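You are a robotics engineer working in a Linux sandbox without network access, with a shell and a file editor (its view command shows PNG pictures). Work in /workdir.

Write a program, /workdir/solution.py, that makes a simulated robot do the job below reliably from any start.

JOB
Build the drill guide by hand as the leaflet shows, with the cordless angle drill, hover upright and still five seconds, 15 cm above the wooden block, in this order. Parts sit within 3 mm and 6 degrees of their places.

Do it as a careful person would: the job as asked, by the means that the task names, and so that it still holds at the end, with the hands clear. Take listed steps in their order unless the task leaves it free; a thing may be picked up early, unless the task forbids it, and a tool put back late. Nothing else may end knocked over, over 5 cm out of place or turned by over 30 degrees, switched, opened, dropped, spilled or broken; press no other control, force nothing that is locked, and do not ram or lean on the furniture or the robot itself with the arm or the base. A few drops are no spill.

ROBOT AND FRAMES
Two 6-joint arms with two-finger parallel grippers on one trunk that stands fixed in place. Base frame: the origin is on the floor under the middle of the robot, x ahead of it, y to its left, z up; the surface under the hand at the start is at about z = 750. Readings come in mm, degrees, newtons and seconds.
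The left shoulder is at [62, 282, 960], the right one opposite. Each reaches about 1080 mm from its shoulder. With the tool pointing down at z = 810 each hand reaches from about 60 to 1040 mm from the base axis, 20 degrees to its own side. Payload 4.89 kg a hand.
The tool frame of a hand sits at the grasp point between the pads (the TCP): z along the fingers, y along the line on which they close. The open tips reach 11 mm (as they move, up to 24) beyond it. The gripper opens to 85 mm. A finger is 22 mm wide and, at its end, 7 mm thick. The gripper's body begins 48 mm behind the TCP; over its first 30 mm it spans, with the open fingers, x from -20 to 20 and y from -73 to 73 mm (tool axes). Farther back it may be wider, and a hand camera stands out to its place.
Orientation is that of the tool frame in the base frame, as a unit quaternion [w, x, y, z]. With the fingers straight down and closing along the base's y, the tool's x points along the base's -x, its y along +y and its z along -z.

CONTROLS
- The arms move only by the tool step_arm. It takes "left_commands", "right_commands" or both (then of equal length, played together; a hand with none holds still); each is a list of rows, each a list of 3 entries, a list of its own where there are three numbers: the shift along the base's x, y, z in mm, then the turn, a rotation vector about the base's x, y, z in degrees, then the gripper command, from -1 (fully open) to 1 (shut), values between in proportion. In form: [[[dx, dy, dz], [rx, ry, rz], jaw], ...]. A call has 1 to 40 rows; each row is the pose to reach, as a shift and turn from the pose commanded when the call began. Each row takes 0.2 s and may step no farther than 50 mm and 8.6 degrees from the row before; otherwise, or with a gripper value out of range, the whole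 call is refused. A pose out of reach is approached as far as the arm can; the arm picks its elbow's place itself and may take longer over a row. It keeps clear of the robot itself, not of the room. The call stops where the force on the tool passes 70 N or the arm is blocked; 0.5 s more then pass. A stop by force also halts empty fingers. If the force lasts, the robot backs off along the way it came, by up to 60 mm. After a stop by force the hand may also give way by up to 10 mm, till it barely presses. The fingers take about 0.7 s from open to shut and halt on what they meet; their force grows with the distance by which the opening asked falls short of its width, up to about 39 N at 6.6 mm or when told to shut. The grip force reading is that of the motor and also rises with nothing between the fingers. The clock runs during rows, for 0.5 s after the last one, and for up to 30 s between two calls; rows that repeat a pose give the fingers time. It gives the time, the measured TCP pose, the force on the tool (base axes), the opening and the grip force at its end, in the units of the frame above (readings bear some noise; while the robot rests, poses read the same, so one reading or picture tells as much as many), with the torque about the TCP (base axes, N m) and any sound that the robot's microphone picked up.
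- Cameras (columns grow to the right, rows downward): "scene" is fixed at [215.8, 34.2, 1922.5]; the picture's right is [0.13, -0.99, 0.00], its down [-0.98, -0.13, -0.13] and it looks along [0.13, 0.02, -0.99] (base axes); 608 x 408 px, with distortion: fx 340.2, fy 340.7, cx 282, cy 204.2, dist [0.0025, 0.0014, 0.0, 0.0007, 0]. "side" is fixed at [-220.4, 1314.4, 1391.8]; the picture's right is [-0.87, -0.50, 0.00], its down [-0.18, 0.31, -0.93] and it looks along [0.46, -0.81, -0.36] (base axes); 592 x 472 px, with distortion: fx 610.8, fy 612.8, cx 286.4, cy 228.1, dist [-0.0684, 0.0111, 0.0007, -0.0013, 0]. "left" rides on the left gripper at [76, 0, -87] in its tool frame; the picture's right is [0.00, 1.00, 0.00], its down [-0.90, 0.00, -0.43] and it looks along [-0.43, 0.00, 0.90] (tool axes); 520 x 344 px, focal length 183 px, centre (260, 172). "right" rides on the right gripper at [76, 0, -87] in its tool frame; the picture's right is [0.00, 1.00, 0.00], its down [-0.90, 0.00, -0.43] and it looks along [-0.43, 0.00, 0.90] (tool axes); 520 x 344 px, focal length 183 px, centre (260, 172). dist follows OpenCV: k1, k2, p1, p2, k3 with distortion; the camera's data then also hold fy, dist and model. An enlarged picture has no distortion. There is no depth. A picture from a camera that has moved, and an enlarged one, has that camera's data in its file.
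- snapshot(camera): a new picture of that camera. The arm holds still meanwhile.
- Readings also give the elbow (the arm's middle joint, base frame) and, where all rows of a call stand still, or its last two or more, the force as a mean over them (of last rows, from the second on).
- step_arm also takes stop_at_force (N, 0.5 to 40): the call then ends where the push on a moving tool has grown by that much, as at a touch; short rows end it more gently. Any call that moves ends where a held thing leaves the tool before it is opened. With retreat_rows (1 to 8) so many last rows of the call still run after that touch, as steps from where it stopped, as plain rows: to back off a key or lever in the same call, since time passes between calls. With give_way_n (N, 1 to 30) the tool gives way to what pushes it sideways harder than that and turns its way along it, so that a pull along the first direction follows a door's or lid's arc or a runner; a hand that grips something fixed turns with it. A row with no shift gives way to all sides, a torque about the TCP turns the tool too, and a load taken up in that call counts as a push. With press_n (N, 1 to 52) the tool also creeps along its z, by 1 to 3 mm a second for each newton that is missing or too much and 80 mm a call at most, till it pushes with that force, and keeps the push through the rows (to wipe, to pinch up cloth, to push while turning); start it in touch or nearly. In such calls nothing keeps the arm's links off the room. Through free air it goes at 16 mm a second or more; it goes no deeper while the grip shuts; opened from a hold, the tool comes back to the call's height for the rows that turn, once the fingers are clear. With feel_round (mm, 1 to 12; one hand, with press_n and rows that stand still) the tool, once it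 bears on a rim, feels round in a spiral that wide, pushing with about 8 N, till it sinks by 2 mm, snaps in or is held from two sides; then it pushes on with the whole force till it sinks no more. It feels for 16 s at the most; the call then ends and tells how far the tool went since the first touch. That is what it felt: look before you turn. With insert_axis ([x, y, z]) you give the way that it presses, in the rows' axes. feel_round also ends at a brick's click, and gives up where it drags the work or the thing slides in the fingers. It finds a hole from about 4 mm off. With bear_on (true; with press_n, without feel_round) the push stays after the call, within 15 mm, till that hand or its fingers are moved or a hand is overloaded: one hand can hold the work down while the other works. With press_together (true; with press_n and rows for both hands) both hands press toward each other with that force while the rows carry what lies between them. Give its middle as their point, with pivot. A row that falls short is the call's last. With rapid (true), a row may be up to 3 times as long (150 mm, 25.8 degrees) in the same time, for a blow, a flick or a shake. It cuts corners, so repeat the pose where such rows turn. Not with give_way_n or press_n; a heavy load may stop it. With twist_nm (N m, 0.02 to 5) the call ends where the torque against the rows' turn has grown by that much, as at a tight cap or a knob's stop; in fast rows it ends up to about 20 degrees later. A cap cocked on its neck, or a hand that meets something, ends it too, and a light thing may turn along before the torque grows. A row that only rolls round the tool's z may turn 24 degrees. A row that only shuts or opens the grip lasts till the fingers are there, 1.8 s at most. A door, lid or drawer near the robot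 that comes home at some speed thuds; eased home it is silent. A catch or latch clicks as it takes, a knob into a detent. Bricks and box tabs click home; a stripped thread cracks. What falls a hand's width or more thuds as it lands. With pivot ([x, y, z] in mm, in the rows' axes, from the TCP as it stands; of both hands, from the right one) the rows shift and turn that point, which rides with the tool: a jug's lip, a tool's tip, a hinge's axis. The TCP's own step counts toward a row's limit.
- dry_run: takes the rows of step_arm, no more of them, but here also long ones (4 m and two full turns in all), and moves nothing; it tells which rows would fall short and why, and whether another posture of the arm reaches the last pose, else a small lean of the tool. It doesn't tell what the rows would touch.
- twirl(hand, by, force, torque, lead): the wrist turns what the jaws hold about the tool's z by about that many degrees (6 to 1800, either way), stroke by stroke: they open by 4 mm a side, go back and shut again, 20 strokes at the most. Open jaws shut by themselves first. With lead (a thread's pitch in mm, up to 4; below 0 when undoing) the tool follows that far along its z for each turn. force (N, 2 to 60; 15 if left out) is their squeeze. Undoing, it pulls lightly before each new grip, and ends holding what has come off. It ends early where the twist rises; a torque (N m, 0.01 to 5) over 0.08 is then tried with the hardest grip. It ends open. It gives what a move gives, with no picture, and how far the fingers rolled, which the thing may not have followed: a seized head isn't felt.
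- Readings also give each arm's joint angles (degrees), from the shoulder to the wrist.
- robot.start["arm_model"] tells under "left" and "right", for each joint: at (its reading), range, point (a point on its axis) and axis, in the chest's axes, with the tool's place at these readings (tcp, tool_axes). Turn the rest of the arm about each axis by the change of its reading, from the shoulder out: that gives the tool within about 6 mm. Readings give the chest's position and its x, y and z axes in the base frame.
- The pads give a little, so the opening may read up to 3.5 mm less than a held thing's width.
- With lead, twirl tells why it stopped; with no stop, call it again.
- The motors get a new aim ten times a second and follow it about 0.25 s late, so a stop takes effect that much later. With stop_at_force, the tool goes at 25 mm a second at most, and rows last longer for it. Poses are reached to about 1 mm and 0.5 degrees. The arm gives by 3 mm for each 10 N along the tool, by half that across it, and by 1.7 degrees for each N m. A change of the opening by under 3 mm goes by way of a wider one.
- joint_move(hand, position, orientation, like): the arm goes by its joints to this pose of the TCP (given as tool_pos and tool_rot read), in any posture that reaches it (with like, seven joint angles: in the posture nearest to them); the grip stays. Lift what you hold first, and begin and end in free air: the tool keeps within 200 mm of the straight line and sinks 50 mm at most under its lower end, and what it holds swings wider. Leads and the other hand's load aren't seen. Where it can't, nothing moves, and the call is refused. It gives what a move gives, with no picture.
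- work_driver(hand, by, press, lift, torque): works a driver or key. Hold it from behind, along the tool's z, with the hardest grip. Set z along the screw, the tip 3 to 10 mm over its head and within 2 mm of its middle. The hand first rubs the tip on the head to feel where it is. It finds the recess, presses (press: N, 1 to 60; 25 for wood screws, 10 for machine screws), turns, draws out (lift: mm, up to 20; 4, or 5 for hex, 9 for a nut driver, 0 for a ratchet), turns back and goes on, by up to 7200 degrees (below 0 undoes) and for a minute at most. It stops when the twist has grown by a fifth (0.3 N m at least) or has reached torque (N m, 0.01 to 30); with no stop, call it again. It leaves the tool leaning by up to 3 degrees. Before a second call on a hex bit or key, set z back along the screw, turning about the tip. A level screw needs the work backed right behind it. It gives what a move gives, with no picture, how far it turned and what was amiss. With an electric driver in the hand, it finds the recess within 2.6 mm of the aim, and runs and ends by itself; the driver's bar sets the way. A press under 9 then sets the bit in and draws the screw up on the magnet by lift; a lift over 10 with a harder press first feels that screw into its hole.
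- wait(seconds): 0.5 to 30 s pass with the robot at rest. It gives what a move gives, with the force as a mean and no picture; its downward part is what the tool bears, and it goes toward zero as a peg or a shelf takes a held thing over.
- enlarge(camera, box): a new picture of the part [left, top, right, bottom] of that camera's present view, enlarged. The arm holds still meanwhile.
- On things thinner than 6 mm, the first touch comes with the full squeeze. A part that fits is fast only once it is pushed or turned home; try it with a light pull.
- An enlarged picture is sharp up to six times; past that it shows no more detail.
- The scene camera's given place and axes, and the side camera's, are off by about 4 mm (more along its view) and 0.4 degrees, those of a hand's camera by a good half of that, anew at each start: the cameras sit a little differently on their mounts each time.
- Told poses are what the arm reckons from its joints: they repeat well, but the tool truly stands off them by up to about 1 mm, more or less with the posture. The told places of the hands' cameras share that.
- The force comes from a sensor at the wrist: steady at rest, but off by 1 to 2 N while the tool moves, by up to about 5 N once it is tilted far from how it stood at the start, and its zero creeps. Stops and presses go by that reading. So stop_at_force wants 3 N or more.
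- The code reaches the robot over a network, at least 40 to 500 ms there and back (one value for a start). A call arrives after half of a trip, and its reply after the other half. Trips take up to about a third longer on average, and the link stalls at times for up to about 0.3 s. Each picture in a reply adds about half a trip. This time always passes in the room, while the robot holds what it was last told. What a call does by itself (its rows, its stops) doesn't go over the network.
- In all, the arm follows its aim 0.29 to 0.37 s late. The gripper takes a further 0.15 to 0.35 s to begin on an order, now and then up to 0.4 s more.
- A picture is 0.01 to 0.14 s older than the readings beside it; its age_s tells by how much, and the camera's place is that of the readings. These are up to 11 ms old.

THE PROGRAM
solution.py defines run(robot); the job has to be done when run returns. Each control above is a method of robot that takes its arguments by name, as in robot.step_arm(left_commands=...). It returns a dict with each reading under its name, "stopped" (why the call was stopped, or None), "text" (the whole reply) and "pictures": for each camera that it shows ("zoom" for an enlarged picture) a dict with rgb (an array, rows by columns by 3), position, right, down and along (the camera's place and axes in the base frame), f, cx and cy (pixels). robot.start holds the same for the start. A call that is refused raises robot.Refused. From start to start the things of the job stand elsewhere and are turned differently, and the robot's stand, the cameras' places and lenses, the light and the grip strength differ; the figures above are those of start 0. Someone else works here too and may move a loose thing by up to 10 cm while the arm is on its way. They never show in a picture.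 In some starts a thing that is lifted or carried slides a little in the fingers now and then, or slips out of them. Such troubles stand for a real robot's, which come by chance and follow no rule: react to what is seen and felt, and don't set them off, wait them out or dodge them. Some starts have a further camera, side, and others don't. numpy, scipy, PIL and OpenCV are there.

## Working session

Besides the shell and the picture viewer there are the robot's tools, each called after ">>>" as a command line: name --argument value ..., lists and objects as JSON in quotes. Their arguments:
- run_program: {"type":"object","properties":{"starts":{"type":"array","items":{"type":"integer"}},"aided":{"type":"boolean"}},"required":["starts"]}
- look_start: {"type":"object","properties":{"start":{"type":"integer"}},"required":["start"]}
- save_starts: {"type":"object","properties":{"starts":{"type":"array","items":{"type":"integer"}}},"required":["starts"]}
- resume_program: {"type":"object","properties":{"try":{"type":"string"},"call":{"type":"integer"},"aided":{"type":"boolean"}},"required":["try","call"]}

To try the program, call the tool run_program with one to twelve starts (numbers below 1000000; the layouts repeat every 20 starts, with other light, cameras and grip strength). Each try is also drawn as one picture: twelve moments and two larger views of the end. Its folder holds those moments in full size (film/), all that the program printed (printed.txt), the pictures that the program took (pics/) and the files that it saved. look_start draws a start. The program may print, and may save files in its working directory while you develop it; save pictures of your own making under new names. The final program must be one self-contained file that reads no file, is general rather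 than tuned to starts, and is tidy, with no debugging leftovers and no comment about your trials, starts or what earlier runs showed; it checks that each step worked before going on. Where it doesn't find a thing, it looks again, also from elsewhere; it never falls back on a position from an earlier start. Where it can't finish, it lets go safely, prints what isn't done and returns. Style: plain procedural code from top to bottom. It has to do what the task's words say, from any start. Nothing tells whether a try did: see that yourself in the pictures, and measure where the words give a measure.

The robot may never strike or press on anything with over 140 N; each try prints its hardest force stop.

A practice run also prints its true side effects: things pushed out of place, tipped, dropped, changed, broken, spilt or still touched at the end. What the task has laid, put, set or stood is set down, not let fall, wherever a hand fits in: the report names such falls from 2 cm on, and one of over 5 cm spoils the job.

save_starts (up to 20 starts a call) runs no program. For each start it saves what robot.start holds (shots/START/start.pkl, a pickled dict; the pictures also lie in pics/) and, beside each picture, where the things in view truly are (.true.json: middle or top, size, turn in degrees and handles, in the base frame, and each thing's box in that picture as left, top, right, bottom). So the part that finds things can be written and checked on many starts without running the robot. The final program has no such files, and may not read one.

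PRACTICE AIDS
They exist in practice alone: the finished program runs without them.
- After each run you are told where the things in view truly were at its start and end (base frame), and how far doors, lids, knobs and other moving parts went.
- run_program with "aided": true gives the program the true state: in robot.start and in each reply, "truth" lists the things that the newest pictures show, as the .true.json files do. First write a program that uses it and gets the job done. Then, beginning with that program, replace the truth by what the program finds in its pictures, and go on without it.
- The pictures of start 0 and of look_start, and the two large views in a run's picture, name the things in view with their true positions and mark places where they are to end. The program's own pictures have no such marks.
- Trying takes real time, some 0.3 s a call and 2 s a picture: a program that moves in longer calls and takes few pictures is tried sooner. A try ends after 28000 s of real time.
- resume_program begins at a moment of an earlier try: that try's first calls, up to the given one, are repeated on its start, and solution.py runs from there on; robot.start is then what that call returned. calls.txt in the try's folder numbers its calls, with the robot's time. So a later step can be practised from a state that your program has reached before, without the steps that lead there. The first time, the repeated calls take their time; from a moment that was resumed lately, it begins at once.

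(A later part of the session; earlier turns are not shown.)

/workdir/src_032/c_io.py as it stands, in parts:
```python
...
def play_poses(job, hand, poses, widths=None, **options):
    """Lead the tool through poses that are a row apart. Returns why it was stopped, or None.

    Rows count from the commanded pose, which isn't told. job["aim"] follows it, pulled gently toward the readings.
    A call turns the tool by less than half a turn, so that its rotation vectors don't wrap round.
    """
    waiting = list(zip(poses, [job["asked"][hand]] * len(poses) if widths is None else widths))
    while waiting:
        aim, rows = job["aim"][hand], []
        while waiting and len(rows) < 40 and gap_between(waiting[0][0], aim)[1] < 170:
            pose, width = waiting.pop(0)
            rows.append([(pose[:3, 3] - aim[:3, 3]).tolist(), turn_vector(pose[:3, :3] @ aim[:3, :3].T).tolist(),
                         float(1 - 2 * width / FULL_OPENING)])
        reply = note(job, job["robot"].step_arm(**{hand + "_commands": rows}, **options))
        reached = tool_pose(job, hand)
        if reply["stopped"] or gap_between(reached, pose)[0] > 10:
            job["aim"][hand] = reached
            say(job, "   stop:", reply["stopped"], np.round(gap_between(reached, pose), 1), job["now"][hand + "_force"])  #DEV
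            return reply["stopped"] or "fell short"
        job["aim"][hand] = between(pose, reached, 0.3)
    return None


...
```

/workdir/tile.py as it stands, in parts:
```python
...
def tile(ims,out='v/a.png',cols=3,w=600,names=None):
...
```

>>> run_program --starts '[412,413,414,415,416,417,418,419,420,425,426,431]'

```text
start 412: the program ran to its end; ended at 650 s after 242 calls; force stops 0; side effects: none; picture: runs/033_start412/film.png
truly, at the start (base frame, mm): guide post middle [587.0, 16.0, 799.0], turned -179.0 degrees; guide post middle [549.0, 116.0, 799.0], turned -124.0 degrees; guide bar middle [335.0, -172.0, 779.0], turned 76.0 degrees; gold drill bushing middle [645.0, -132.0, 779.0], turned -57.0 degrees; black drill bushing middle [506.0, -231.0, 779.0], turned -32.0 degrees; gold drill bushing middle [688.0, -89.0, 779.0], turned 176.0 degrees; cordless angle drill middle [728.0, 12.0, 956.0], turned -65.0 degrees; wooden block middle [556.0, 208.0, 806.0], turned 90.0 degrees; drill chuck middle [737.0, -6.0, 1074.0], turned to -0.0 degrees (shut 0.0, open 360.0); drill direction switch middle [725.0, 20.0, 974.0], slid to -0.0 (shut -5.0, open 5.0); drill trigger middle [730.0, 8.0, 941.0], slid to -0.0 (shut 0.0, open 7.0); gold drill bit middle [755.0, -45.0, 1074.0], turned -35.0 degrees; plywood sheet middle [582.0, -9.0, 756.0], turned 90.0 degrees; bar clamp middle [424.0, 305.0, 681.0], turned 152.0 degrees; two amp-hour battery pack middle [729.0, 10.0, 798.0], turned -65.0 degrees; guide parts board middle [385.0, -60.0, 781.0], turned -90.0 degrees
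truly, at the end (base frame, mm): guide post middle [651.0, 219.0, 858.0], turned -89.0 degrees; guide post middle [498.0, 219.0, 858.0], turned -130.0 degrees; guide bar middle [575.0, 219.0, 878.0], turned -180.0 degrees; gold drill bushing middle [537.0, 219.0, 880.0], turned -27.0 degrees; black drill bushing middle [576.0, 219.0, 880.0], turned 43.0 degrees; gold drill bushing middle [613.0, 219.0, 880.0], turned 172.0 degrees; cordless angle drill middle [729.0, 13.0, 956.0], turned -65.0 degrees; wooden block middle [557.0, 208.0, 806.0], turned 90.0 degrees; drill guide leaflet middle [575.0, 589.0, 883.0], turned -83.0 degrees
truly, parts that move: drill chuck turns from 0 (shut) to 360 (open) degrees: -0 at the start, -0 to -0 on the way, 0 at the end; drill direction switch slides from -5 (shut) to 5 (open) mm: -0 at the start, -0 to -0 on the way, 0 at the end; drill trigger slides from 0 (shut) to 7 (open) mm: -0 at the start, -0 to -0 on the way, -0 at the end; sliding clamp jaw slides from 0 (shut) to 135 (open) mm: 41.7 at the start, 41.7 to 41.7 on the way, 41.7 at the end; clamp pump lever turns from 0 (shut) to 19 (open) degrees: -0 at the start, -0 to -0 on the way, -0 at the end
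Trouble: the gold bushing slipped out
The guide is built, and the drill has hovered over the block.

start 413: the program ran to its end; ended at 881 s after 317 calls; force stops 1, the hardest at 70 N; side effects: none; picture: runs/033_start413/film.png
truly, at the start (base frame, mm): guide post middle [382.0, -163.0, 799.0], turned 73.0 degrees; guide post middle [427.0, 12.0, 799.0], turned -45.0 degrees; guide bar middle [262.0, -35.0, 779.0], turned 95.0 degrees; gold drill bushing middle [560.0, 116.0, 779.0], turned -50.0 degrees; black drill bushing middle [494.0, 122.0, 779.0], turned 124.0 degrees; gold drill bushing middle [467.0, -12.0, 779.0], turned -173.0 degrees; cordless angle drill middle [678.0, 62.0, 956.0], turned -65.0 degrees; wooden block middle [455.0, 207.0, 806.0], turned -92.0 degrees; drill chuck middle [687.0, 44.0, 1074.0], turned to -0.0 degrees (shut 0.0, open 360.0); gold drill bit middle [705.0, 5.0, 1074.0], turned -34.0 degrees; drill direction switch middle [675.0, 70.0, 974.0], slid to -0.0 (shut -5.0, open 5.0); drill trigger middle [680.0, 58.0, 941.0], slid to -0.0 (shut 0.0, open 7.0); bar clamp middle [374.0, 355.0, 681.0], turned 152.0 degrees; two amp-hour battery pack middle [679.0, 60.0, 798.0], turned -65.0 degrees; plywood sheet middle [532.0, 41.0, 756.0], turned 90.0 degrees
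truly, at the end (base frame, mm): guide post middle [362.0, 205.0, 858.0], turned 103.0 degrees; guide post middle [514.0, 200.0, 858.0], turned 55.0 degrees; guide bar middle [438.0, 203.0, 878.0], turned -2.0 degrees; gold drill bushing middle [400.0, 204.0, 880.0], turned -2.0 degrees; black drill bushing middle [438.0, 203.0, 880.0], turned 137.0 degrees; gold drill bushing middle [476.0, 202.0, 880.0], turned -174.0 degrees; cordless angle drill middle [679.0, 64.0, 956.0], turned -66.0 degrees; wooden block middle [457.0, 214.0, 806.0], turned -92.0 degrees; drill guide leaflet middle [510.0, 657.0, 883.0], turned -100.0 degrees
truly, parts that move: drill chuck turns from 0 (shut) to 360 (open) degrees: -0 at the start, -0 to -0 on the way, 0 at the end; drill direction switch slides from -5 (shut) to 5 (open) mm: -0 at the start, -0 to -0 on the way, 0 at the end; drill trigger slides from 0 (shut) to 7 (open) mm: -0 at the start, -0 to -0 on the way, -0 at the end; sliding clamp jaw slides from 0 (shut) to 135 (open) mm: 41.7 at the start, 41.7 to 41.7 on the way, 41.7 at the end
Trouble: the bar slipped out
Trouble: the gold bushing has been moved
Trouble: the fingers missed the gold bushing
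The guide is built, and the drill has hovered over the block.

start 414: the program ran to its end; ended at 519 s after 216 calls; force stops 0; side effects: none; picture: runs/033_start414/film.png
truly, at the start (base frame, mm): guide post middle [534.0, -86.0, 799.0], turned 140.0 degrees; guide post middle [439.0, -24.0, 799.0], turned 81.0 degrees; guide bar middle [314.0, -188.0, 783.0], turned -94.0 degrees; gold drill bushing middle [444.0, -268.0, 779.0], turned -23.0 degrees; black drill bushing middle [419.0, -76.0, 779.0], turned -140.0 degrees; gold drill bushing middle [421.0, -206.0, 779.0], turned -113.0 degrees; cordless angle drill middle [678.0, -38.0, 956.0], turned -65.0 degrees; wooden block middle [506.0, 158.0, 806.0], turned 90.0 degrees; gold drill bit middle [705.0, -95.0, 1074.0], turned -35.0 degrees; drill chuck middle [687.0, -56.0, 1074.0], turned to -0.0 degrees (shut 0.0, open 360.0); drill direction switch middle [675.0, -30.0, 974.0], slid to -0.0 (shut -5.0, open 5.0); drill trigger middle [680.0, -42.0, 941.0], slid to -0.0 (shut 0.0, open 7.0); bar clamp middle [374.0, 255.0, 681.0], turned 152.0 degrees
truly, at the end (base frame, mm): guide post middle [448.0, 170.0, 858.0], turned 156.0 degrees; guide post middle [600.0, 170.0, 858.0], turned 81.0 degrees; guide bar middle [524.0, 170.0, 878.0], turned 0.0 degrees; gold drill bushing middle [486.0, 171.0, 880.0], turned 21.0 degrees; black drill bushing middle [523.0, 170.0, 880.0], turned -95.0 degrees; gold drill bushing middle [562.0, 170.0, 880.0], turned -68.0 degrees; cordless angle drill middle [679.0, -37.0, 956.0], turned -65.0 degrees; wooden block middle [506.0, 158.0, 806.0], turned 90.0 degrees; drill guide leaflet middle [518.0, 521.0, 883.0], turned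 -86.0 degrees
truly, parts that move: drill chuck turns from 0 (shut) to 360 (open) degrees: -0 at the start, -0 to -0 on the way, 0 at the end; drill direction switch slides from -5 (shut) to 5 (open) mm: -0 at the start, -0 to -0 on the way, 0 at the end; drill trigger slides from 0 (shut) to 7 (open) mm: -0 at the start, -0 to -0 on the way, -0 at the end; sliding clamp jaw slides from 0 (shut) to 135 (open) mm: 41.7 at the start, 41.7 to 41.7 on the way, 41.7 at the end; clamp pump lever turns from 0 (shut) to 19 (open) degrees: -0 at the start, -0 to -0 on the way, -0 at the end
The guide is built, and the drill has hovered over the block.

start 415: the program ran to its end; ended at 552 s after 217 calls; force stops 0; side effects: none; picture: runs/033_start415/film.png
truly, at the start (base frame, mm): guide post middle [569.0, -99.0, 799.0], turned -146.0 degrees; guide post middle [537.0, -265.0, 799.0], turned 26.0 degrees; guide bar middle [298.0, -11.0, 772.0], turned 98.0 degrees; gold drill bushing middle [620.0, -198.0, 779.0], turned -6.0 degrees; black drill bushing middle [467.0, -10.0, 779.0], turned -22.0 degrees; gold drill bushing middle [576.0, -148.0, 779.0], turned 46.0 degrees; cordless angle drill middle [728.0, -38.0, 956.0], turned -65.0 degrees; wooden block middle [585.0, 110.0, 806.0], turned -85.0 degrees; gold drill bit middle [755.0, -95.0, 1074.0], turned -35.0 degrees; drill chuck middle [737.0, -56.0, 1074.0], turned to -0.0 degrees (shut 0.0, open 360.0); drill direction switch middle [725.0, -30.0, 974.0], slid to -0.0 (shut -5.0, open 5.0); guide parts board middle [385.0, -110.0, 781.0], turned -90.0 degrees; bar clamp middle [424.0, 255.0, 681.0], turned 152.0 degrees; plywood sheet middle [582.0, -59.0, 756.0], turned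 90.0 degrees; two amp-hour battery pack middle [729.0, -40.0, 798.0], turned -65.0 degrees
truly, at the end (base frame, mm): guide post middle [492.0, 90.0, 858.0], turned -126.0 degrees; guide post middle [644.0, 103.0, 858.0], turned 2.0 degrees; guide bar middle [569.0, 96.0, 878.0], turned -175.0 degrees; gold drill bushing middle [607.0, 99.0, 880.0], turned 74.0 degrees; black drill bushing middle [569.0, 96.0, 880.0], turned 14.0 degrees; gold drill bushing middle [531.0, 93.0, 880.0], turned 50.0 degrees; cordless angle drill middle [727.0, -36.0, 956.0], turned -65.0 degrees; wooden block middle [585.0, 110.0, 806.0], turned -85.0 degrees; drill guide leaflet middle [563.0, 557.0, 883.0], turned -80.0 degrees
truly, parts that move: drill chuck turns from 0 (shut) to 360 (open) degrees: -0 at the start, -0 to -0 on the way, 0 at the end; drill direction switch slides from -5 (shut) to 5 (open) mm: -0 at the start, -0 to -0 on the way, 0 at the end; drill trigger slides from 0 (shut) to 7 (open) mm: -0 at the start, -0 to -0 on the way, -0 at the end; sliding clamp jaw slides from 0 (shut) to 135 (open) mm: 41.7 at the start, 41.7 to 41.7 on the way, 41.7 at the end; clamp pump lever turns from 0 (shut) to 19 (open) degrees: -0 at the start, -0 to -0 on the way, -0 at the end
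The guide is built, and the drill has hovered over the block.

start 416: the program ran to its end; ended at 524 s after 217 calls; force stops 0; side effects: none; picture: runs/033_start416/film.png
truly, at the start (base frame, mm): guide post middle [548.0, -105.0, 799.0], turned 8.0 degrees; guide post middle [402.0, 43.0, 799.0], turned -157.0 degrees; guide bar middle [300.0, -110.0, 785.0], turned -90.0 degrees; gold drill bushing middle [591.0, -74.0, 779.0], turned 146.0 degrees; black drill bushing middle [421.0, -48.0, 779.0], turned 98.0 degrees; gold drill bushing middle [509.0, -104.0, 779.0], turned 76.0 degrees; cordless angle drill middle [678.0, -38.0, 956.0], turned -65.0 degrees; wooden block middle [506.0, 158.0, 806.0], turned 90.0 degrees; gold drill bit middle [705.0, -95.0, 1074.0], turned -36.0 degrees; drill chuck middle [687.0, -56.0, 1074.0], turned to -0.0 degrees (shut 0.0, open 360.0); drill direction switch middle [675.0, -30.0, 974.0], slid to -0.0 (shut -5.0, open 5.0); drill trigger middle [680.0, -42.0, 941.0], slid to -0.0 (shut 0.0, open 7.0); bar clamp middle [374.0, 255.0, 681.0], turned 152.0 degrees; drill guide leaflet middle [531.0, 558.0, 883.0], turned -96.0 degrees; masking tape strip middle [752.0, 359.0, 750.0], turned 170.0 degrees; guide parts board middle [335.0, -110.0, 781.0], turned -90.0 degrees
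truly, at the end (base frame, mm): guide post middle [601.0, 170.0, 858.0], turned 23.0 degrees; guide post middle [449.0, 170.0, 858.0], turned -142.0 degrees; guide bar middle [525.0, 170.0, 878.0], turned 0.0 degrees; gold drill bushing middle [487.0, 171.0, 880.0], turned 161.0 degrees; black drill bushing middle [525.0, 171.0, 880.0], turned 143.0 degrees; gold drill bushing middle [563.0, 171.0, 880.0], turned 91.0 degrees; cordless angle drill middle [680.0, -37.0, 956.0], turned -63.0 degrees; wooden block middle [507.0, 158.0, 806.0], turned 90.0 degrees; drill guide leaflet middle [531.0, 558.0, 883.0], turned -96.0 degrees
truly, parts that move: drill chuck turns from 0 (shut) to 360 (open) degrees: -0 at the start, -0 to -0 on the way, 0 at the end; drill direction switch slides from -5 (shut) to 5 (open) mm: -0 at the start, -0 to -0 on the way, 0 at the end; drill trigger slides from 0 (shut) to 7 (open) mm: -0 at the start, -0 to -0 on the way, -0 at the end; sliding clamp jaw slides from 0 (shut) to 135 (open) mm: 41.7 at the start, 41.7 to 41.7 on the way, 41.7 at the end
The guide is built, and the drill has hovered over the block.

start 417: the program ran to its end; ended at 602 s after 219 calls; force stops 0; side effects: none; picture: runs/033_start417/film.png
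truly, at the start (base frame, mm): guide post middle [534.0, 4.0, 799.0], turned 124.0 degrees; guide post middle [638.0, 48.0, 799.0], turned 15.0 degrees; guide bar middle [331.0, 42.0, 785.0], turned -77.0 degrees; gold drill bushing middle [586.0, 45.0, 779.0], turned -42.0 degrees; black drill bushing middle [484.0, -101.0, 779.0], turned -114.0 degrees; gold drill bushing middle [626.0, -27.0, 779.0], turned 147.0 degrees; cordless angle drill middle [728.0, 62.0, 956.0], turned -65.0 degrees; wooden block middle [556.0, 258.0, 806.0], turned 90.0 degrees; gold drill bit middle [755.0, 5.0, 1074.0], turned -36.0 degrees; drill chuck middle [737.0, 44.0, 1074.0], turned to 0.0 degrees (shut 0.0, open 360.0); drill direction switch middle [725.0, 70.0, 974.0], slid to -0.0 (shut -5.0, open 5.0); drill trigger middle [730.0, 58.0, 941.0], slid to -0.0 (shut 0.0, open 7.0); guide parts board middle [385.0, -10.0, 781.0], turned -90.0 degrees; plywood sheet middle [582.0, 41.0, 756.0], turned 90.0 degrees; bar clamp middle [424.0, 355.0, 681.0], turned 152.0 degrees; two amp-hour battery pack middle [729.0, 60.0, 798.0], turned -65.0 degrees
truly, at the end (base frame, mm): guide post middle [650.0, 269.0, 858.0], turned 138.0 degrees; guide post middle [498.0, 269.0, 858.0], turned 90.0 degrees; guide bar middle [574.0, 269.0, 878.0], turned 0.0 degrees; gold drill bushing middle [611.0, 268.0, 880.0], turned -72.0 degrees; black drill bushing middle [573.0, 269.0, 880.0], turned -69.0 degrees; gold drill bushing middle [535.0, 269.0, 880.0], turned -153.0 degrees; cordless angle drill middle [730.0, 63.0, 956.0], turned -65.0 degrees; wooden block middle [557.0, 257.0, 806.0], turned 90.0 degrees; drill guide leaflet middle [523.0, 644.0, 883.0], turned -90.0 degrees
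truly, parts that move: drill chuck turns from 0 (shut) to 360 (open) degrees: 0 at the start, 0 to 0 on the way, 0 at the end; drill direction switch slides from -5 (shut) to 5 (open) mm: -0 at the start, -0 to -0 on the way, 0 at the end; drill trigger slides from 0 (shut) to 7 (open) mm: -0 at the start, -0 to -0 on the way, -0 at the end; sliding clamp jaw slides from 0 (shut) to 135 (open) mm: 41.7 at the start, 41.7 to 41.7 on the way, 41.7 at the end
The guide is built, and the drill has hovered over the block.

start 418: the program ran to its end; ended at 577 s after 223 calls; force stops 0; side effects: none; picture: runs/033_start418/film.png
truly, at the start (base frame, mm): guide post middle [618.0, -103.0, 799.0], turned -169.0 degrees; guide post middle [524.0, -83.0, 799.0], turned 115.0 degrees; guide bar middle [285.0, 54.0, 779.0], turned -92.0 degrees; gold drill bushing middle [377.0, -195.0, 779.0], turned 93.0 degrees; black drill bushing middle [442.0, -182.0, 779.0], turned 27.0 degrees; gold drill bushing middle [361.0, 80.0, 779.0], turned 17.0 degrees; cordless angle drill middle [678.0, 12.0, 956.0], turned -65.0 degrees; wooden block middle [569.0, 150.0, 806.0], turned 91.0 degrees; gold drill bit middle [705.0, -45.0, 1074.0], turned -36.0 degrees; drill chuck middle [687.0, -6.0, 1074.0], turned to -0.0 degrees (shut 0.0, open 360.0); drill direction switch middle [675.0, 20.0, 974.0], slid to -0.0 (shut -5.0, open 5.0); drill trigger middle [680.0, 8.0, 941.0], slid to -0.0 (shut 0.0, open 7.0); guide parts board middle [335.0, -60.0, 781.0], turned -90.0 degrees; plywood sheet middle [532.0, -9.0, 756.0], turned 90.0 degrees; bar clamp middle [374.0, 305.0, 681.0], turned 152.0 degrees
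truly, at the end (base frame, mm): guide post middle [663.0, 164.0, 858.0], turned -107.0 degrees; guide post middle [510.0, 161.0, 858.0], turned -169.0 degrees; guide bar middle [586.0, 163.0, 878.0], turned -179.0 degrees; gold drill bushing middle [548.0, 162.0, 880.0], turned 65.0 degrees; black drill bushing middle [585.0, 163.0, 880.0], turned 89.0 degrees; gold drill bushing middle [624.0, 164.0, 880.0], turned -41.0 degrees; cordless angle drill middle [678.0, 12.0, 956.0], turned -66.0 degrees; wooden block middle [569.0, 150.0, 806.0], turned 91.0 degrees; drill guide leaflet middle [527.0, 578.0, 883.0], turned -93.0 degrees
truly, parts that move: drill chuck turns from 0 (shut) to 360 (open) degrees: -0 at the start, -0 to -0 on the way, 0 at the end; drill direction switch slides from -5 (shut) to 5 (open) mm: -0 at the start, -0 to -0 on the way, 0 at the end; drill trigger slides from 0 (shut) to 7 (open) mm: -0 at the start, -0 to -0 on the way, -0 at the end; sliding clamp jaw slides from 0 (shut) to 135 (open) mm: 41.7 at the start, 41.7 to 41.7 on the way, 41.7 at the end
The guide is built, and the drill has hovered over the block.

start 419: the program ran to its end; ended at 780 s after 442 calls; force stops 0; side effects: none; picture: runs/033_start419/film.png
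truly, at the start (base frame, mm): guide post middle [511.0, -99.0, 799.0], turned -90.0 degrees; guide post middle [563.0, -37.0, 799.0], turned -170.0 degrees; guide bar middle [349.0, -132.0, 785.0], turned 88.0 degrees; gold drill bushing middle [511.0, -24.0, 779.0], turned 63.0 degrees; black drill bushing middle [609.0, 16.0, 779.0], turned 69.0 degrees; gold drill bushing middle [575.0, -129.0, 779.0], turned 83.0 degrees; cordless angle drill middle [728.0, -88.0, 956.0], turned -65.0 degrees; wooden block middle [556.0, 108.0, 806.0], turned 90.0 degrees; gold drill bit middle [755.0, -145.0, 1074.0], turned -36.0 degrees; drill chuck middle [737.0, -106.0, 1074.0], turned to -0.0 degrees (shut 0.0, open 360.0); drill direction switch middle [725.0, -80.0, 974.0], slid to -0.0 (shut -5.0, open 5.0); drill trigger middle [730.0, -92.0, 941.0], slid to -0.0 (shut 0.0, open 7.0); bar clamp middle [424.0, 205.0, 681.0], turned 152.0 degrees; guide parts board middle [385.0, -160.0, 781.0], turned -90.0 degrees; plywood sheet middle [582.0, -109.0, 756.0], turned 90.0 degrees; two amp-hour battery pack middle [729.0, -90.0, 798.0], turned -65.0 degrees
truly, at the end (base frame, mm): guide post middle [650.0, 119.0, 858.0], turned -60.0 degrees; guide post middle [498.0, 120.0, 858.0], turned -156.0 degrees; guide bar middle [574.0, 119.0, 878.0], turned 180.0 degrees; gold drill bushing middle [511.0, -24.0, 779.0], turned 63.0 degrees; black drill bushing middle [609.0, 16.0, 779.0], turned 69.0 degrees; gold drill bushing middle [575.0, -129.0, 779.0], turned 83.0 degrees; cordless angle drill middle [728.0, -88.0, 956.0], turned -65.0 degrees; wooden block middle [556.0, 108.0, 806.0], turned 90.0 degrees; drill guide leaflet middle [552.0, 502.0, 883.0],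 turned -90.0 degrees
truly, parts that move: drill chuck turns from 0 (shut) to 360 (open) degrees: -0 at the start, -0 to -0 on the way, 0 at the end; drill direction switch slides from -5 (shut) to 5 (open) mm: -0 at the start, -0 to -0 on the way, -0 at the end; drill trigger slides from 0 (shut) to 7 (open) mm: -0 at the start, -0 to -0 on the way, -0 at the end; sliding clamp jaw slides from 0 (shut) to 135 (open) mm: 41.7 at the start, 41.7 to 41.7 on the way, 41.7 at the end; clamp pump lever turns from 0 (shut) to 19 (open) degrees: -0 at the start, -0 to -0 on the way, -0 at the end
Trouble: the black bushing isn't where it was seen
Trouble: the black bushing isn't where it was seen
Trouble: the black bushing isn't where it was seen
Trouble: the black bushing isn't where it was seen
Trouble: the black bushing isn't where it was seen
Trouble: the black bushing isn't where it was seen
Trouble: the black bushing isn't where it was seen
Trouble: the black bushing isn't where it was seen
Trouble: the black bushing isn't where it was seen
Trouble: the black bushing isn't where it was seen
Not done: fit the black bushing, fit the gold bushing, fit the gold bushing, hover the drill

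start 420: the program ran to its end; ended at 994 s after 349 calls; force stops 0; side effects: none; picture: runs/033_start420/film.png
truly, at the start (base frame, mm): guide post middle [508.0, -100.0, 773.0], turned 77.0 degrees; guide post middle [611.0, 62.0, 799.0], turned -45.0 degrees; guide bar middle [323.0, -183.0, 779.0], turned 63.0 degrees; gold drill bushing middle [475.0, 55.0, 779.0], turned -26.0 degrees; black drill bushing middle [422.0, 88.0, 779.0], turned 149.0 degrees; gold drill bushing middle [465.0, -145.0, 779.0], turned -77.0 degrees; cordless angle drill middle [728.0, 12.0, 956.0], turned -65.0 degrees; wooden block middle [556.0, 208.0, 806.0], turned 90.0 degrees; gold drill bit middle [755.0, -45.0, 1074.0], turned -35.0 degrees; drill chuck middle [737.0, -6.0, 1074.0], turned to -0.0 degrees (shut 0.0, open 360.0); drill direction switch middle [725.0, 20.0, 974.0], slid to -0.0 (shut -5.0, open 5.0); drill trigger middle [730.0, 8.0, 941.0], slid to -0.0 (shut 0.0, open 7.0); bar clamp middle [424.0, 305.0, 681.0], turned 152.0 degrees; two amp-hour battery pack middle [729.0, 10.0, 798.0], turned -65.0 degrees; plywood sheet middle [582.0, -9.0, 756.0], turned 90.0 degrees; guide parts board middle [385.0, -60.0, 781.0], turned -90.0 degrees
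truly, at the end (base frame, mm): guide post middle [499.0, 221.0, 858.0], turned -132.0 degrees; guide post middle [651.0, 221.0, 858.0], turned -21.0 degrees; guide bar middle [576.0, 221.0, 878.0], turned 180.0 degrees; gold drill bushing middle [538.0, 221.0, 880.0], turned 60.0 degrees; black drill bushing middle [576.0, 221.0, 880.0], turned 119.0 degrees; gold drill bushing middle [614.0, 221.0, 880.0], turned -28.0 degrees; cordless angle drill middle [728.0, 12.0, 956.0], turned -65.0 degrees; wooden block middle [557.0, 208.0, 806.0], turned 90.0 degrees; drill guide leaflet middle [569.0, 572.0, 883.0], turned -92.0 degrees
truly, parts that move: drill chuck turns from 0 (shut) to 360 (open) degrees: -0 at the start, -0 to -0 on the way, -0 at the end; drill direction switch slides from -5 (shut) to 5 (open) mm: -0 at the start, -0 to -0 on the way, 0 at the end; drill trigger slides from 0 (shut) to 7 (open) mm: -0 at the start, -0 to -0 on the way, -0 at the end; sliding clamp jaw slides from 0 (shut) to 135 (open) mm: 41.7 at the start, 41.7 to 41.7 on the way, 41.7 at the end; clamp pump lever turns from 0 (shut) to 19 (open) degrees: -0 at the start, -0 to -0 on the way, -0 at the end
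Trouble: the bar slipped out
Trouble: the bar slipped out
Trouble: the gold bushing slipped out
The guide is built, and the drill has hovered over the block.

start 425: the program ran to its end; ended at 604 s after 241 calls; force stops 0; side effects: none; picture: runs/033_start425/film.png
truly, at the start (base frame, mm): guide post middle [660.0, 98.0, 799.0], turned -29.0 degrees; guide post middle [628.0, -69.0, 799.0], turned 177.0 degrees; guide bar middle [374.0, 22.0, 776.0], turned -142.0 degrees; gold drill bushing middle [711.0, -9.0, 779.0], turned 172.0 degrees; black drill bushing middle [721.0, 85.0, 779.0], turned -109.0 degrees; gold drill bushing middle [739.0, -62.0, 779.0], turned 90.0 degrees; cordless angle drill middle [806.0, -153.0, 956.0], turned -110.0 degrees; wooden block middle [823.0, 107.0, 806.0], turned 45.0 degrees; gold drill bit middle [785.0, -212.0, 1074.0], turned -80.0 degrees; drill chuck middle [800.0, -172.0, 1074.0], turned to -0.0 degrees (shut 0.0, open 360.0); drill direction switch middle [809.0, -145.0, 974.0], slid to -0.0 (shut -5.0, open 5.0); bar clamp middle [798.0, 269.0, 681.0], turned 107.0 degrees; drill trigger middle [805.0, -157.0, 941.0], slid to -0.0 (shut 0.0, open 7.0); sliding clamp jaw middle [789.0, 298.0, 676.0], slid to 41.7 (shut 0.0, open 135.0); guide parts board middle [513.0, 39.0, 781.0], turned -135.0 degrees
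truly, at the end (base frame, mm): guide post middle [898.0, 48.0, 858.0], turned -44.0 degrees; guide post middle [791.0, 156.0, 858.0], turned -153.0 degrees; guide bar middle [845.0, 102.0, 878.0], turned -45.0 degrees; gold drill bushing middle [818.0, 130.0, 880.0], turned 128.0 degrees; black drill bushing middle [845.0, 102.0, 880.0], turned -125.0 degrees; gold drill bushing middle [871.0, 75.0, 880.0], turned -151.0 degrees; cordless angle drill middle [809.0, -154.0, 956.0], turned -111.0 degrees; wooden block middle [823.0, 107.0, 806.0], turned 45.0 degrees
truly, parts that move: drill chuck turns from 0 (shut) to 360 (open) degrees: -0 at the start, -0 to -0 on the way, 0 at the end; drill direction switch slides from -5 (shut) to 5 (open) mm: -0 at the start, -0 to -0 on the way, 0 at the end; drill trigger slides from 0 (shut) to 7 (open) mm: -0 at the start, -0 to -0 on the way, -0 at the end; sliding clamp jaw slides from 0 (shut) to 135 (open) mm: 41.7 at the start, 41.7 to 41.7 on the way, 41.7 at the end; clamp pump lever turns from 0 (shut) to 19 (open) degrees: -0 at the start, -0 to -0 on the way, -0 at the end
Trouble: the gold bushing slipped out
The guide is built, and the drill has hovered over the block.

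start 426: the program ran to its end; ended at 803 s after 264 calls; force stops 0; side effects: none; picture: runs/033_start426/film.png
truly, at the start (base frame, mm): guide post middle [484.0, -34.0, 799.0], turned -2.0 degrees; guide post middle [501.0, 114.0, 773.0], turned 90.0 degrees; guide bar middle [320.0, 44.0, 781.0], turned 118.0 degrees; gold drill bushing middle [490.0, 192.0, 779.0], turned -165.0 degrees; black drill bushing middle [500.0, 16.0, 779.0], turned -80.0 degrees; gold drill bushing middle [691.0, -31.0, 779.0], turned 15.0 degrees; cordless angle drill middle [728.0, 62.0, 956.0], turned -65.0 degrees; wooden block middle [701.0, 246.0, 806.0], turned -77.0 degrees; gold drill bit middle [755.0, 5.0, 1074.0], turned -37.0 degrees; drill chuck middle [737.0, 44.0, 1074.0], turned to -0.0 degrees (shut 0.0, open 360.0); drill direction switch middle [725.0, 70.0, 974.0], slid to -0.0 (shut -5.0, open 5.0); drill trigger middle [730.0, 58.0, 941.0], slid to -0.0 (shut 0.0, open 7.0); bar clamp middle [424.0, 355.0, 681.0], turned 152.0 degrees; guide parts board middle [385.0, -10.0, 781.0], turned -90.0 degrees; drill guide leaflet middle [560.0, 621.0, 883.0], turned -95.0 degrees; plywood sheet middle [582.0, 41.0, 756.0], turned 90.0 degrees
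truly, at the end (base frame, mm): guide post middle [761.0, 249.0, 858.0], turned 12.0 degrees; guide post middle [613.0, 214.0, 858.0], turned -150.0 degrees; guide bar middle [687.0, 232.0, 878.0], turned -166.0 degrees; gold drill bushing middle [724.0, 241.0, 880.0], turned 16.0 degrees; black drill bushing middle [687.0, 231.0, 880.0], turned -57.0 degrees; gold drill bushing middle [650.0, 222.0, 880.0], turned 33.0 degrees; cordless angle drill middle [729.0, 62.0, 956.0], turned -65.0 degrees; wooden block middle [702.0, 247.0, 806.0], turned -77.0 degrees; drill guide leaflet middle [560.0, 621.0, 883.0], turned -95.0 degrees
truly, parts that move: drill chuck turns from 0 (shut) to 360 (open) degrees: -0 at the start, -0 to -0 on the way, 0 at the end; drill direction switch slides from -5 (shut) to 5 (open) mm: -0 at the start, -0 to -0 on the way, 0 at the end; drill trigger slides from 0 (shut) to 7 (open) mm: -0 at the start, -0 to -0 on the way, -0 at the end; sliding clamp jaw slides from 0 (shut) to 135 (open) mm: 41.7 at the start, 41.7 to 41.7 on the way, 41.7 at the end
Trouble: the black bushing isn't where it was seen
The guide is built, and the drill has hovered over the block.

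start 431: the program ran to its end; ended at 810 s after 299 calls; force stops 0; side effects: none; picture: runs/033_start431/film.png
truly, at the start (base frame, mm): guide post middle [526.0, -116.0, 799.0], turned 55.0 degrees; guide post middle [579.0, -279.0, 799.0], turned -104.0 degrees; guide bar middle [289.0, -188.0, 785.0], turned 109.0 degrees; gold drill bushing middle [515.0, -227.0, 779.0], turned -59.0 degrees; black drill bushing middle [572.0, -64.0, 779.0], turned 126.0 degrees; gold drill bushing middle [406.0, -365.0, 771.0], turned -18.0 degrees; cordless angle drill middle [678.0, -137.0, 956.0], turned -65.0 degrees; wooden block middle [506.0, 58.0, 806.0], turned 90.0 degrees; gold drill bit middle [705.0, -195.0, 1074.0], turned -36.0 degrees; drill chuck middle [687.0, -156.0, 1074.0], turned to -0.0 degrees (shut 0.0, open 360.0); drill direction switch middle [675.0, -130.0, 974.0], slid to -0.0 (shut -5.0, open 5.0); drill trigger middle [680.0, -141.0, 941.0], slid to -0.0 (shut 0.0, open 7.0); two amp-hour battery pack middle [679.0, -140.0, 798.0], turned -65.0 degrees; plywood sheet middle [532.0, -158.0, 756.0], turned 90.0 degrees; bar clamp middle [374.0, 155.0, 681.0], turned 152.0 degrees; guide parts board middle [335.0, -210.0, 781.0], turned -90.0 degrees
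truly, at the end (base frame, mm): guide post middle [601.0, 70.0, 858.0], turned 70.0 degrees; guide post middle [448.0, 69.0, 858.0], turned 159.0 degrees; guide bar middle [525.0, 70.0, 878.0], turned -180.0 degrees; gold drill bushing middle [563.0, 70.0, 880.0], turned -89.0 degrees; black drill bushing middle [525.0, 70.0, 880.0], turned -62.0 degrees; gold drill bushing middle [487.0, 70.0, 880.0], turned 90.0 degrees; cordless angle drill middle [678.0, -136.0, 956.0], turned -65.0 degrees; wooden block middle [506.0, 58.0, 806.0], turned 90.0 degrees; drill guide leaflet middle [486.0, 434.0, 883.0], turned -93.0 degrees
truly, parts that move: drill chuck turns from 0 (shut) to 360 (open) degrees: -0 at the start, -0 to -0 on the way, 0 at the end; drill direction switch slides from -5 (shut) to 5 (open) mm: -0 at the start, -0 to -0 on the way, 0 at the end; drill trigger slides from 0 (shut) to 7 (open) mm: -0 at the start, -0 to -0 on the way, -0 at the end; sliding clamp jaw slides from 0 (shut) to 135 (open) mm: 41.7 at the start, 41.7 to 41.7 on the way, 41.7 at the end
Trouble: the fingers missed the black bushing
Trouble: the black bushing slipped out
The guide is built, and the drill has hovered over the block.
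```

```bash
cd /workdir && cat src/e_fit.py && ls runs/033_start419/pics | wc -l && ls runs/033_start419/pics | tail -8 && sed -n 105,190p runs/033_start419/calls.txt | paste -sd' ' | sed 's/step_arm/S/g; s/enlarge/E/g; s/ s / /g'; cat tile.py show.py
```

```text
# ---------------------------------------------------------------- fitting shapes to pictures

def sample(image, pixels):
    flat = pixels.reshape(-1, 2).astype(np.float32)
    padded = np.resize(flat, (-(-len(flat) // 1000), 1000, 2))
    values = cv2.remap(image, padded, None, cv2.INTER_LINEAR)
    return values.reshape(-1, *image.shape[2:])[:len(flat)].reshape(*pixels.shape[:-1], *image.shape[2:])


def channels(view):
    return np.moveaxis(cv2.GaussianBlur(view["rgb"].astype(np.float32), (0, 0), 0.7), -1, 0)


def tones(view):
    """Brightness, redness and yellowness on log scales, so that exposure and colour cast only shift them."""
    if "tones" not in view:
        red, green, blue = np.log(channels(view) + 25)
        view["tones"] = np.dstack([(red + green + blue) / 3, red - green, green - blue])
    return view["tones"]


def edge_field(view):
    """The colour gradient's power and doubled direction in units of the grain, and the light for undoing gamma."""
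    if "edges" not in view:
        red, green, blue = channels(view)
        grey = (red + green + blue) / 3
        image = np.dstack([grey, cv2.GaussianBlur(2.5 * np.dstack([red - green, green - blue]), (0, 0), 0.9)])
        dx, dy = cv2.Scharr(image, -1, 1, 0) / 32, cv2.Scharr(image, -1, 0, 1) / 32
        field = np.dstack([(dx * dx + dy * dy).sum(-1), (dx * dx - dy * dy).sum(-1), (2 * dx * dy).sum(-1)])
        grain = np.float32(3 * np.percentile(field[..., 0], 35) + 0.5)
        view["edges"] = np.dstack([field / grain, (grey + 20) ** 2])
    return view["edges"]


def edge_normals(view, pose, samples):
    """Where outline samples fall in a view, the normals there, and how little each is foreshortened."""
    pixels = project(view, carry(pose, samples[:, :3]))
    along = project(view, carry(pose, samples[:, :3] + 0.1 * samples[:, 3:])) - pixels
    length = np.linalg.norm(along, axis=1)
    return pixels, unit(along)[:, ::-1] * (1, -1), length / length.max()


def doubled(normals):
    return np.c_[normals[:, 0] ** 2 - normals[:, 1] ** 2, 2 * normals[:, 0] * normals[:, 1]]


def nearest_edges(view, pixels, normals, reach):
    """For each point, the offset along its normal to the likeliest edge, and that edge's clarity from 0 to 1."""
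    offsets = np.arange(-np.ceil(reach) - 1, np.ceil(reach) + 1.1, 0.5)
    lines = pixels[:, None] + offsets[:, None] * normals[:, None]
    sideways = (normals[:, ::-1] * (1, -1))[:, None]
    field = sum(sample(edge_field(view), lines + step * sideways) for step in (-1.5, 0, 1.5)) / 3
    power = np.maximum((field[..., 1:3] * doubled(normals)[:, None]).sum(-1), 0)
    clarity = (power / (field[..., 0] + 1e-6)) ** 3 * power / (power + 1)
    power *= field[..., 3]
    before, at, after = power[:, :-2], power[:, 1:-1], power[:, 2:]
    merit = ((at > before) & (at >= after)) * clarity[:, 1:-1] * at ** 0.1 * np.exp(-(offsets[1:-1] / reach) ** 2)
    rows, best = np.arange(len(pixels)), merit.argmax(1)
    before, at, after = before[rows, best], at[rows, best], after[rows, best]
    fine = np.clip(0.25 * (after - before) / np.maximum(2 * at - before - after, 1e-9), -0.5, 0.5)
    return offsets[best + 1] + fine, clarity[rows, best + 1] * (merit[rows, best] > 0)


def nudged(pose, frame, change):
    """The pose after a shift and a turn that are given in another frame."""
    return frame @ pose_of(change[:3], turn(change[3:6])) @ np.linalg.inv(frame) @ pose


def fit(shape, guess, views, give, reach, frame=None, screens=(), slack=0.4):
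    """Pull a shape's outline onto the edges in the views. Returns the pose and the share of outline seen.

    give: how far the guess may be off in each shift and turn of frame. reach: how far to look for edges.
    slack: how far each view may be off by itself.
    """
    frame = guess if frame is None else frame
    spread = np.r_[give, np.full(2 * len(views), slack)]
    state, score = np.zeros(len(spread)), 0.0
    for narrowing in (1, 0.8, 0.6, 0.4, 0.25, 0.15, 0.1, 0, 0):
        pose = nudged(guess, frame, state)
        nearby = np.array([nudged(guess, frame, state[:6] + step) for step in 0.01 * np.eye(6)])
        stiffness, pull, seen, whole = np.diag(spread ** -2.0), -state / spread ** 2, 0.0, 1e-6
        for i, view in enumerate(views):
            samples = outline(shape, pose, view, screens)
            if len(samples) < 8:
                continue
            pixels, normals, weight = edge_normals(view, pose, samples)
            scale = view["f"] / max(carry(np.linalg.inv(view["pose"]) @ pose, samples[:, :3].mean(0))[2], 1)
            window, own = max(narrowing * reach * scale, 1.5, 0.35 * scale), slice(6 + 2 * i, 8 + 2 * i)
            offset, clarity = nearest_edges(view, pixels + scale * state[own], normals, window)
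            slope = np.zeros((len(samples), len(state)))
            slope[:, :6] = ((project(view, carry(nearby, samples[:, :3])) - pixels) * normals).sum(-1).T / 0.01 / scale
            slope[:, own] = normals
            trust = weight * clarity / (1 + (offset / (0.7 * window)) ** 2) ** 2
            sure = 300 / weight.sum() / max(1, (2 * window / scale))
            stiffness += sure * slope.T @ (trust[:, None] * slope)
            pull += sure * slope.T @ (trust * offset / scale)
            seen, whole = seen + (weight * clarity * (np.abs(offset) < 0.8 * window)).sum(), whole + weight.sum()
        state += np.linalg.solve(stiffness, pull)
        score = seen / whole
    return nudged(guess, frame, state), score


612
479_zoom.json
479_zoom.png
480_zoom.json
480_zoom.png
483_zoom.json
483_zoom.png
485_zoom.json
485_zoom.png
105 215.2 S 106 215.3 E 107 218.9 S 108 219.0 E 109 223.0 S 110 225.7 S 111 225.8 E 112 229.4 S 113 232.3 S 114 232.4 E 115 235.0 S 116 235.0 E 117 239.8 S 118 239.9 E 119 242.3 S 120 242.4 E 121 244.4 S 122 248.4 S 123 251.2 S 124 253.3 S 125 253.3 E 126 260.0 S 127 260.1 E 128 263.9 S 129 264.0 E 130 268.1 S 131 271.9 S 132 271.9 E 133 275.5 S 134 278.2 S 135 278.3 E 136 280.9 S 137 281.0 E 138 287.4 S 139 287.4 E 140 290.2 S 141 290.5 E 142 292.6 S 143 295.9 S 144 298.0 S 145 300.1 S 146 300.2 E 147 306.1 S 148 306.1 E 149 312.2 S 150 312.3 E 151 315.5 S 152 321.7 S 153 321.8 E 154 325.1 S 155 325.1 E 156 328.5 S 157 328.6 E 158 332.0 S 159 332.1 E 160 346.1 E 161 346.2 E 162 347.3 E 163 347.5 E 164 348.8 E 165 348.9 E 166 350.0 E 167 350.1 E 168 351.3 E 169 351.4 E 170 352.6 E 171 352.8 E 172 353.6 E 173 353.8 E 174 355.0 E 175 355.1 E 176 355.4 E 177 355.5 E 178 362.1 S 179 365.7 S 180 365.8 E 181 370.0 S 182 370.1 E 183 372.7 S 184 376.5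 S 185 376.5 E 186 379.0 S 187 379.1 E 188 382.3 S 189 382.3 E 190 385.1 S
import cv2,sys,numpy as np,os
def tile(ims,out='v/a.png',cols=3,w=600,names=None):
    L=[]
    h=max(int(w*i.shape[0]/i.shape[1]) for i in ims)
    for k,i in enumerate(ims):
        j=cv2.resize(i,(w,int(w*i.shape[0]/i.shape[1])),interpolation=cv2.INTER_CUBIC if w>i.shape[1] else cv2.INTER_AREA)
        if j.ndim==2: j=cv2.cvtColor(j,cv2.COLOR_GRAY2BGR)
        o=np.zeros((h,w,3),np.uint8); o[:j.shape[0]]=j
        if names: cv2.putText(o,str(names[k]),(4,16),0,.55,(0,0,0),3); cv2.putText(o,str(names[k]),(4,16),0,.55,(0,255,255),1)
        L.append(o)
    while len(L)%cols: L.append(np.zeros((h,w,3),np.uint8))
    cv2.imwrite(out,np.vstack([np.hstack(L[i:i+cols]) for i in range(0,len(L),cols)]))
if __name__=='__main__':
    cols,w=int(sys.argv[1]),int(sys.argv[2]); fs=sys.argv[3:]
    tile([cv2.imread(f) for f in fs],cols=cols,w=w,names=[os.path.basename(f)[:-4] for f in fs])
# show.py RUN_startN idx... : logged views with the model of the state after them
from dev import *
import sys
def show(args,cols=4,w=480):
    ims=[];names=[]
    for a in args:
        if 'start' in a: L=pickle.load(open(f'runs/{a}/log.pkl','rb'))['log']; continue
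        i=int(a); v=L[i]; n=L[min(i+1,len(L)-1)]
        items=[]
        for t in n['things']:
            if n['held'] is not None and t['kind']==n['held']['kind'] and np.allclose(t['pose'],n['held']['pose']) and v['held'] is not None: items.append((SHAPES[t['kind']],v['tool']@t['grip']))
            else: items.append((SHAPES[t['kind']],t['pose']))
        items=[(s,p) for s,p in items if (p[:3,3]-v['pose'][:3,3])@v['pose'][:3,2]>0 or s is SHAPES['drill']]
        ims.append(draw(v,items,w/520)); names.append(f"{i} {v['tag']}")
    tile(ims,cols=cols,w=w,names=names)
if __name__=='__main__': show(sys.argv[1:])
```

```bash
cd /workdir && cat dev.py && cat > t56.py <<'EOF'
import sys,glob,json,numpy as np
def pics_of(run):
    calls=[l.split() for l in open(f'/workdir/runs/{run}/calls.txt') if l[0].isdigit()]
    e=[int(c[0]) for c in calls if c[3]=='enlarge']
    f=sorted(glob.glob(f'/workdir/runs/{run}/pics/*_zoom.png'))
    assert len(e)==len(f),(len(e),len(f))
    return dict(zip(e,f))
if __name__=='__main__':
    from tile import *
    P=pics_of(sys.argv[1]); ks=[int(a) for a in sys.argv[2:]] if '-' not in sys.argv[2] else [k for k in P if int(sys.argv[2].split('-')[0])<=k<=int(sys.argv[2].split('-')[1])]
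    tile([cv2.imread(P[k]) for k in ks],cols=4,w=400,names=ks)
EOF
ls runs/033_start419/pics | head -30 | paste -sd' '; cat runs/033_start419/pics/479_zoom.json; python3 t56.py 033_start419 148-182
```

```text
import glob,pickle,time,json
for f in sorted(glob.glob('/workdir/src/*.py')): exec(compile(open(f).read(),f,'exec'))
from tile import tile
np.set_printoptions(suppress=True,precision=2,linewidth=200)
def draw(view,items,k=1.0,screens=(),gam=.7):
    im=cv2.resize((255*(view['rgb'][:,:,::-1]/255.)**gam).astype(np.uint8),None,fx=k,fy=k,interpolation=cv2.INTER_CUBIC)
    for n,(shape,pose) in enumerate(items):
        s=outline(shape,pose,view,screens)
        for p in (project(view,carry(pose,s[:,:3]))+.5)*k-.5:
            im[int(round(p[1])),int(round(p[0]))]=(255,0,0) if im[int(p[1]),int(p[0])].mean()>70 else (0,255,0)
    return im
000_left.json 000_left.png 000_right.json 000_right.png 000_scene.json 000_scene.png 000_side.json 000_side.png 002_zoom.json 002_zoom.png 005_zoom.json 005_zoom.png 007_zoom.json 007_zoom.png 010_zoom.json 010_zoom.png 015_zoom.json 015_zoom.png 017_zoom.json 017_zoom.png 020_zoom.json 020_zoom.png 022_zoom.json 022_zoom.png 025_zoom.json 025_zoom.png 027_zoom.json 027_zoom.png 030_zoom.json 030_zoom.png
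{"position": [558.4, -299.7, 1386.0], "right": [0.0124, 0.9907, 0.1353], "down": [0.9485, -0.0544, 0.3119], "along": [0.3164, 0.1244, -0.9404], "f": 1099.1, "cx": -476.2, "cy": 608.9, "age_s": 0.043}
```

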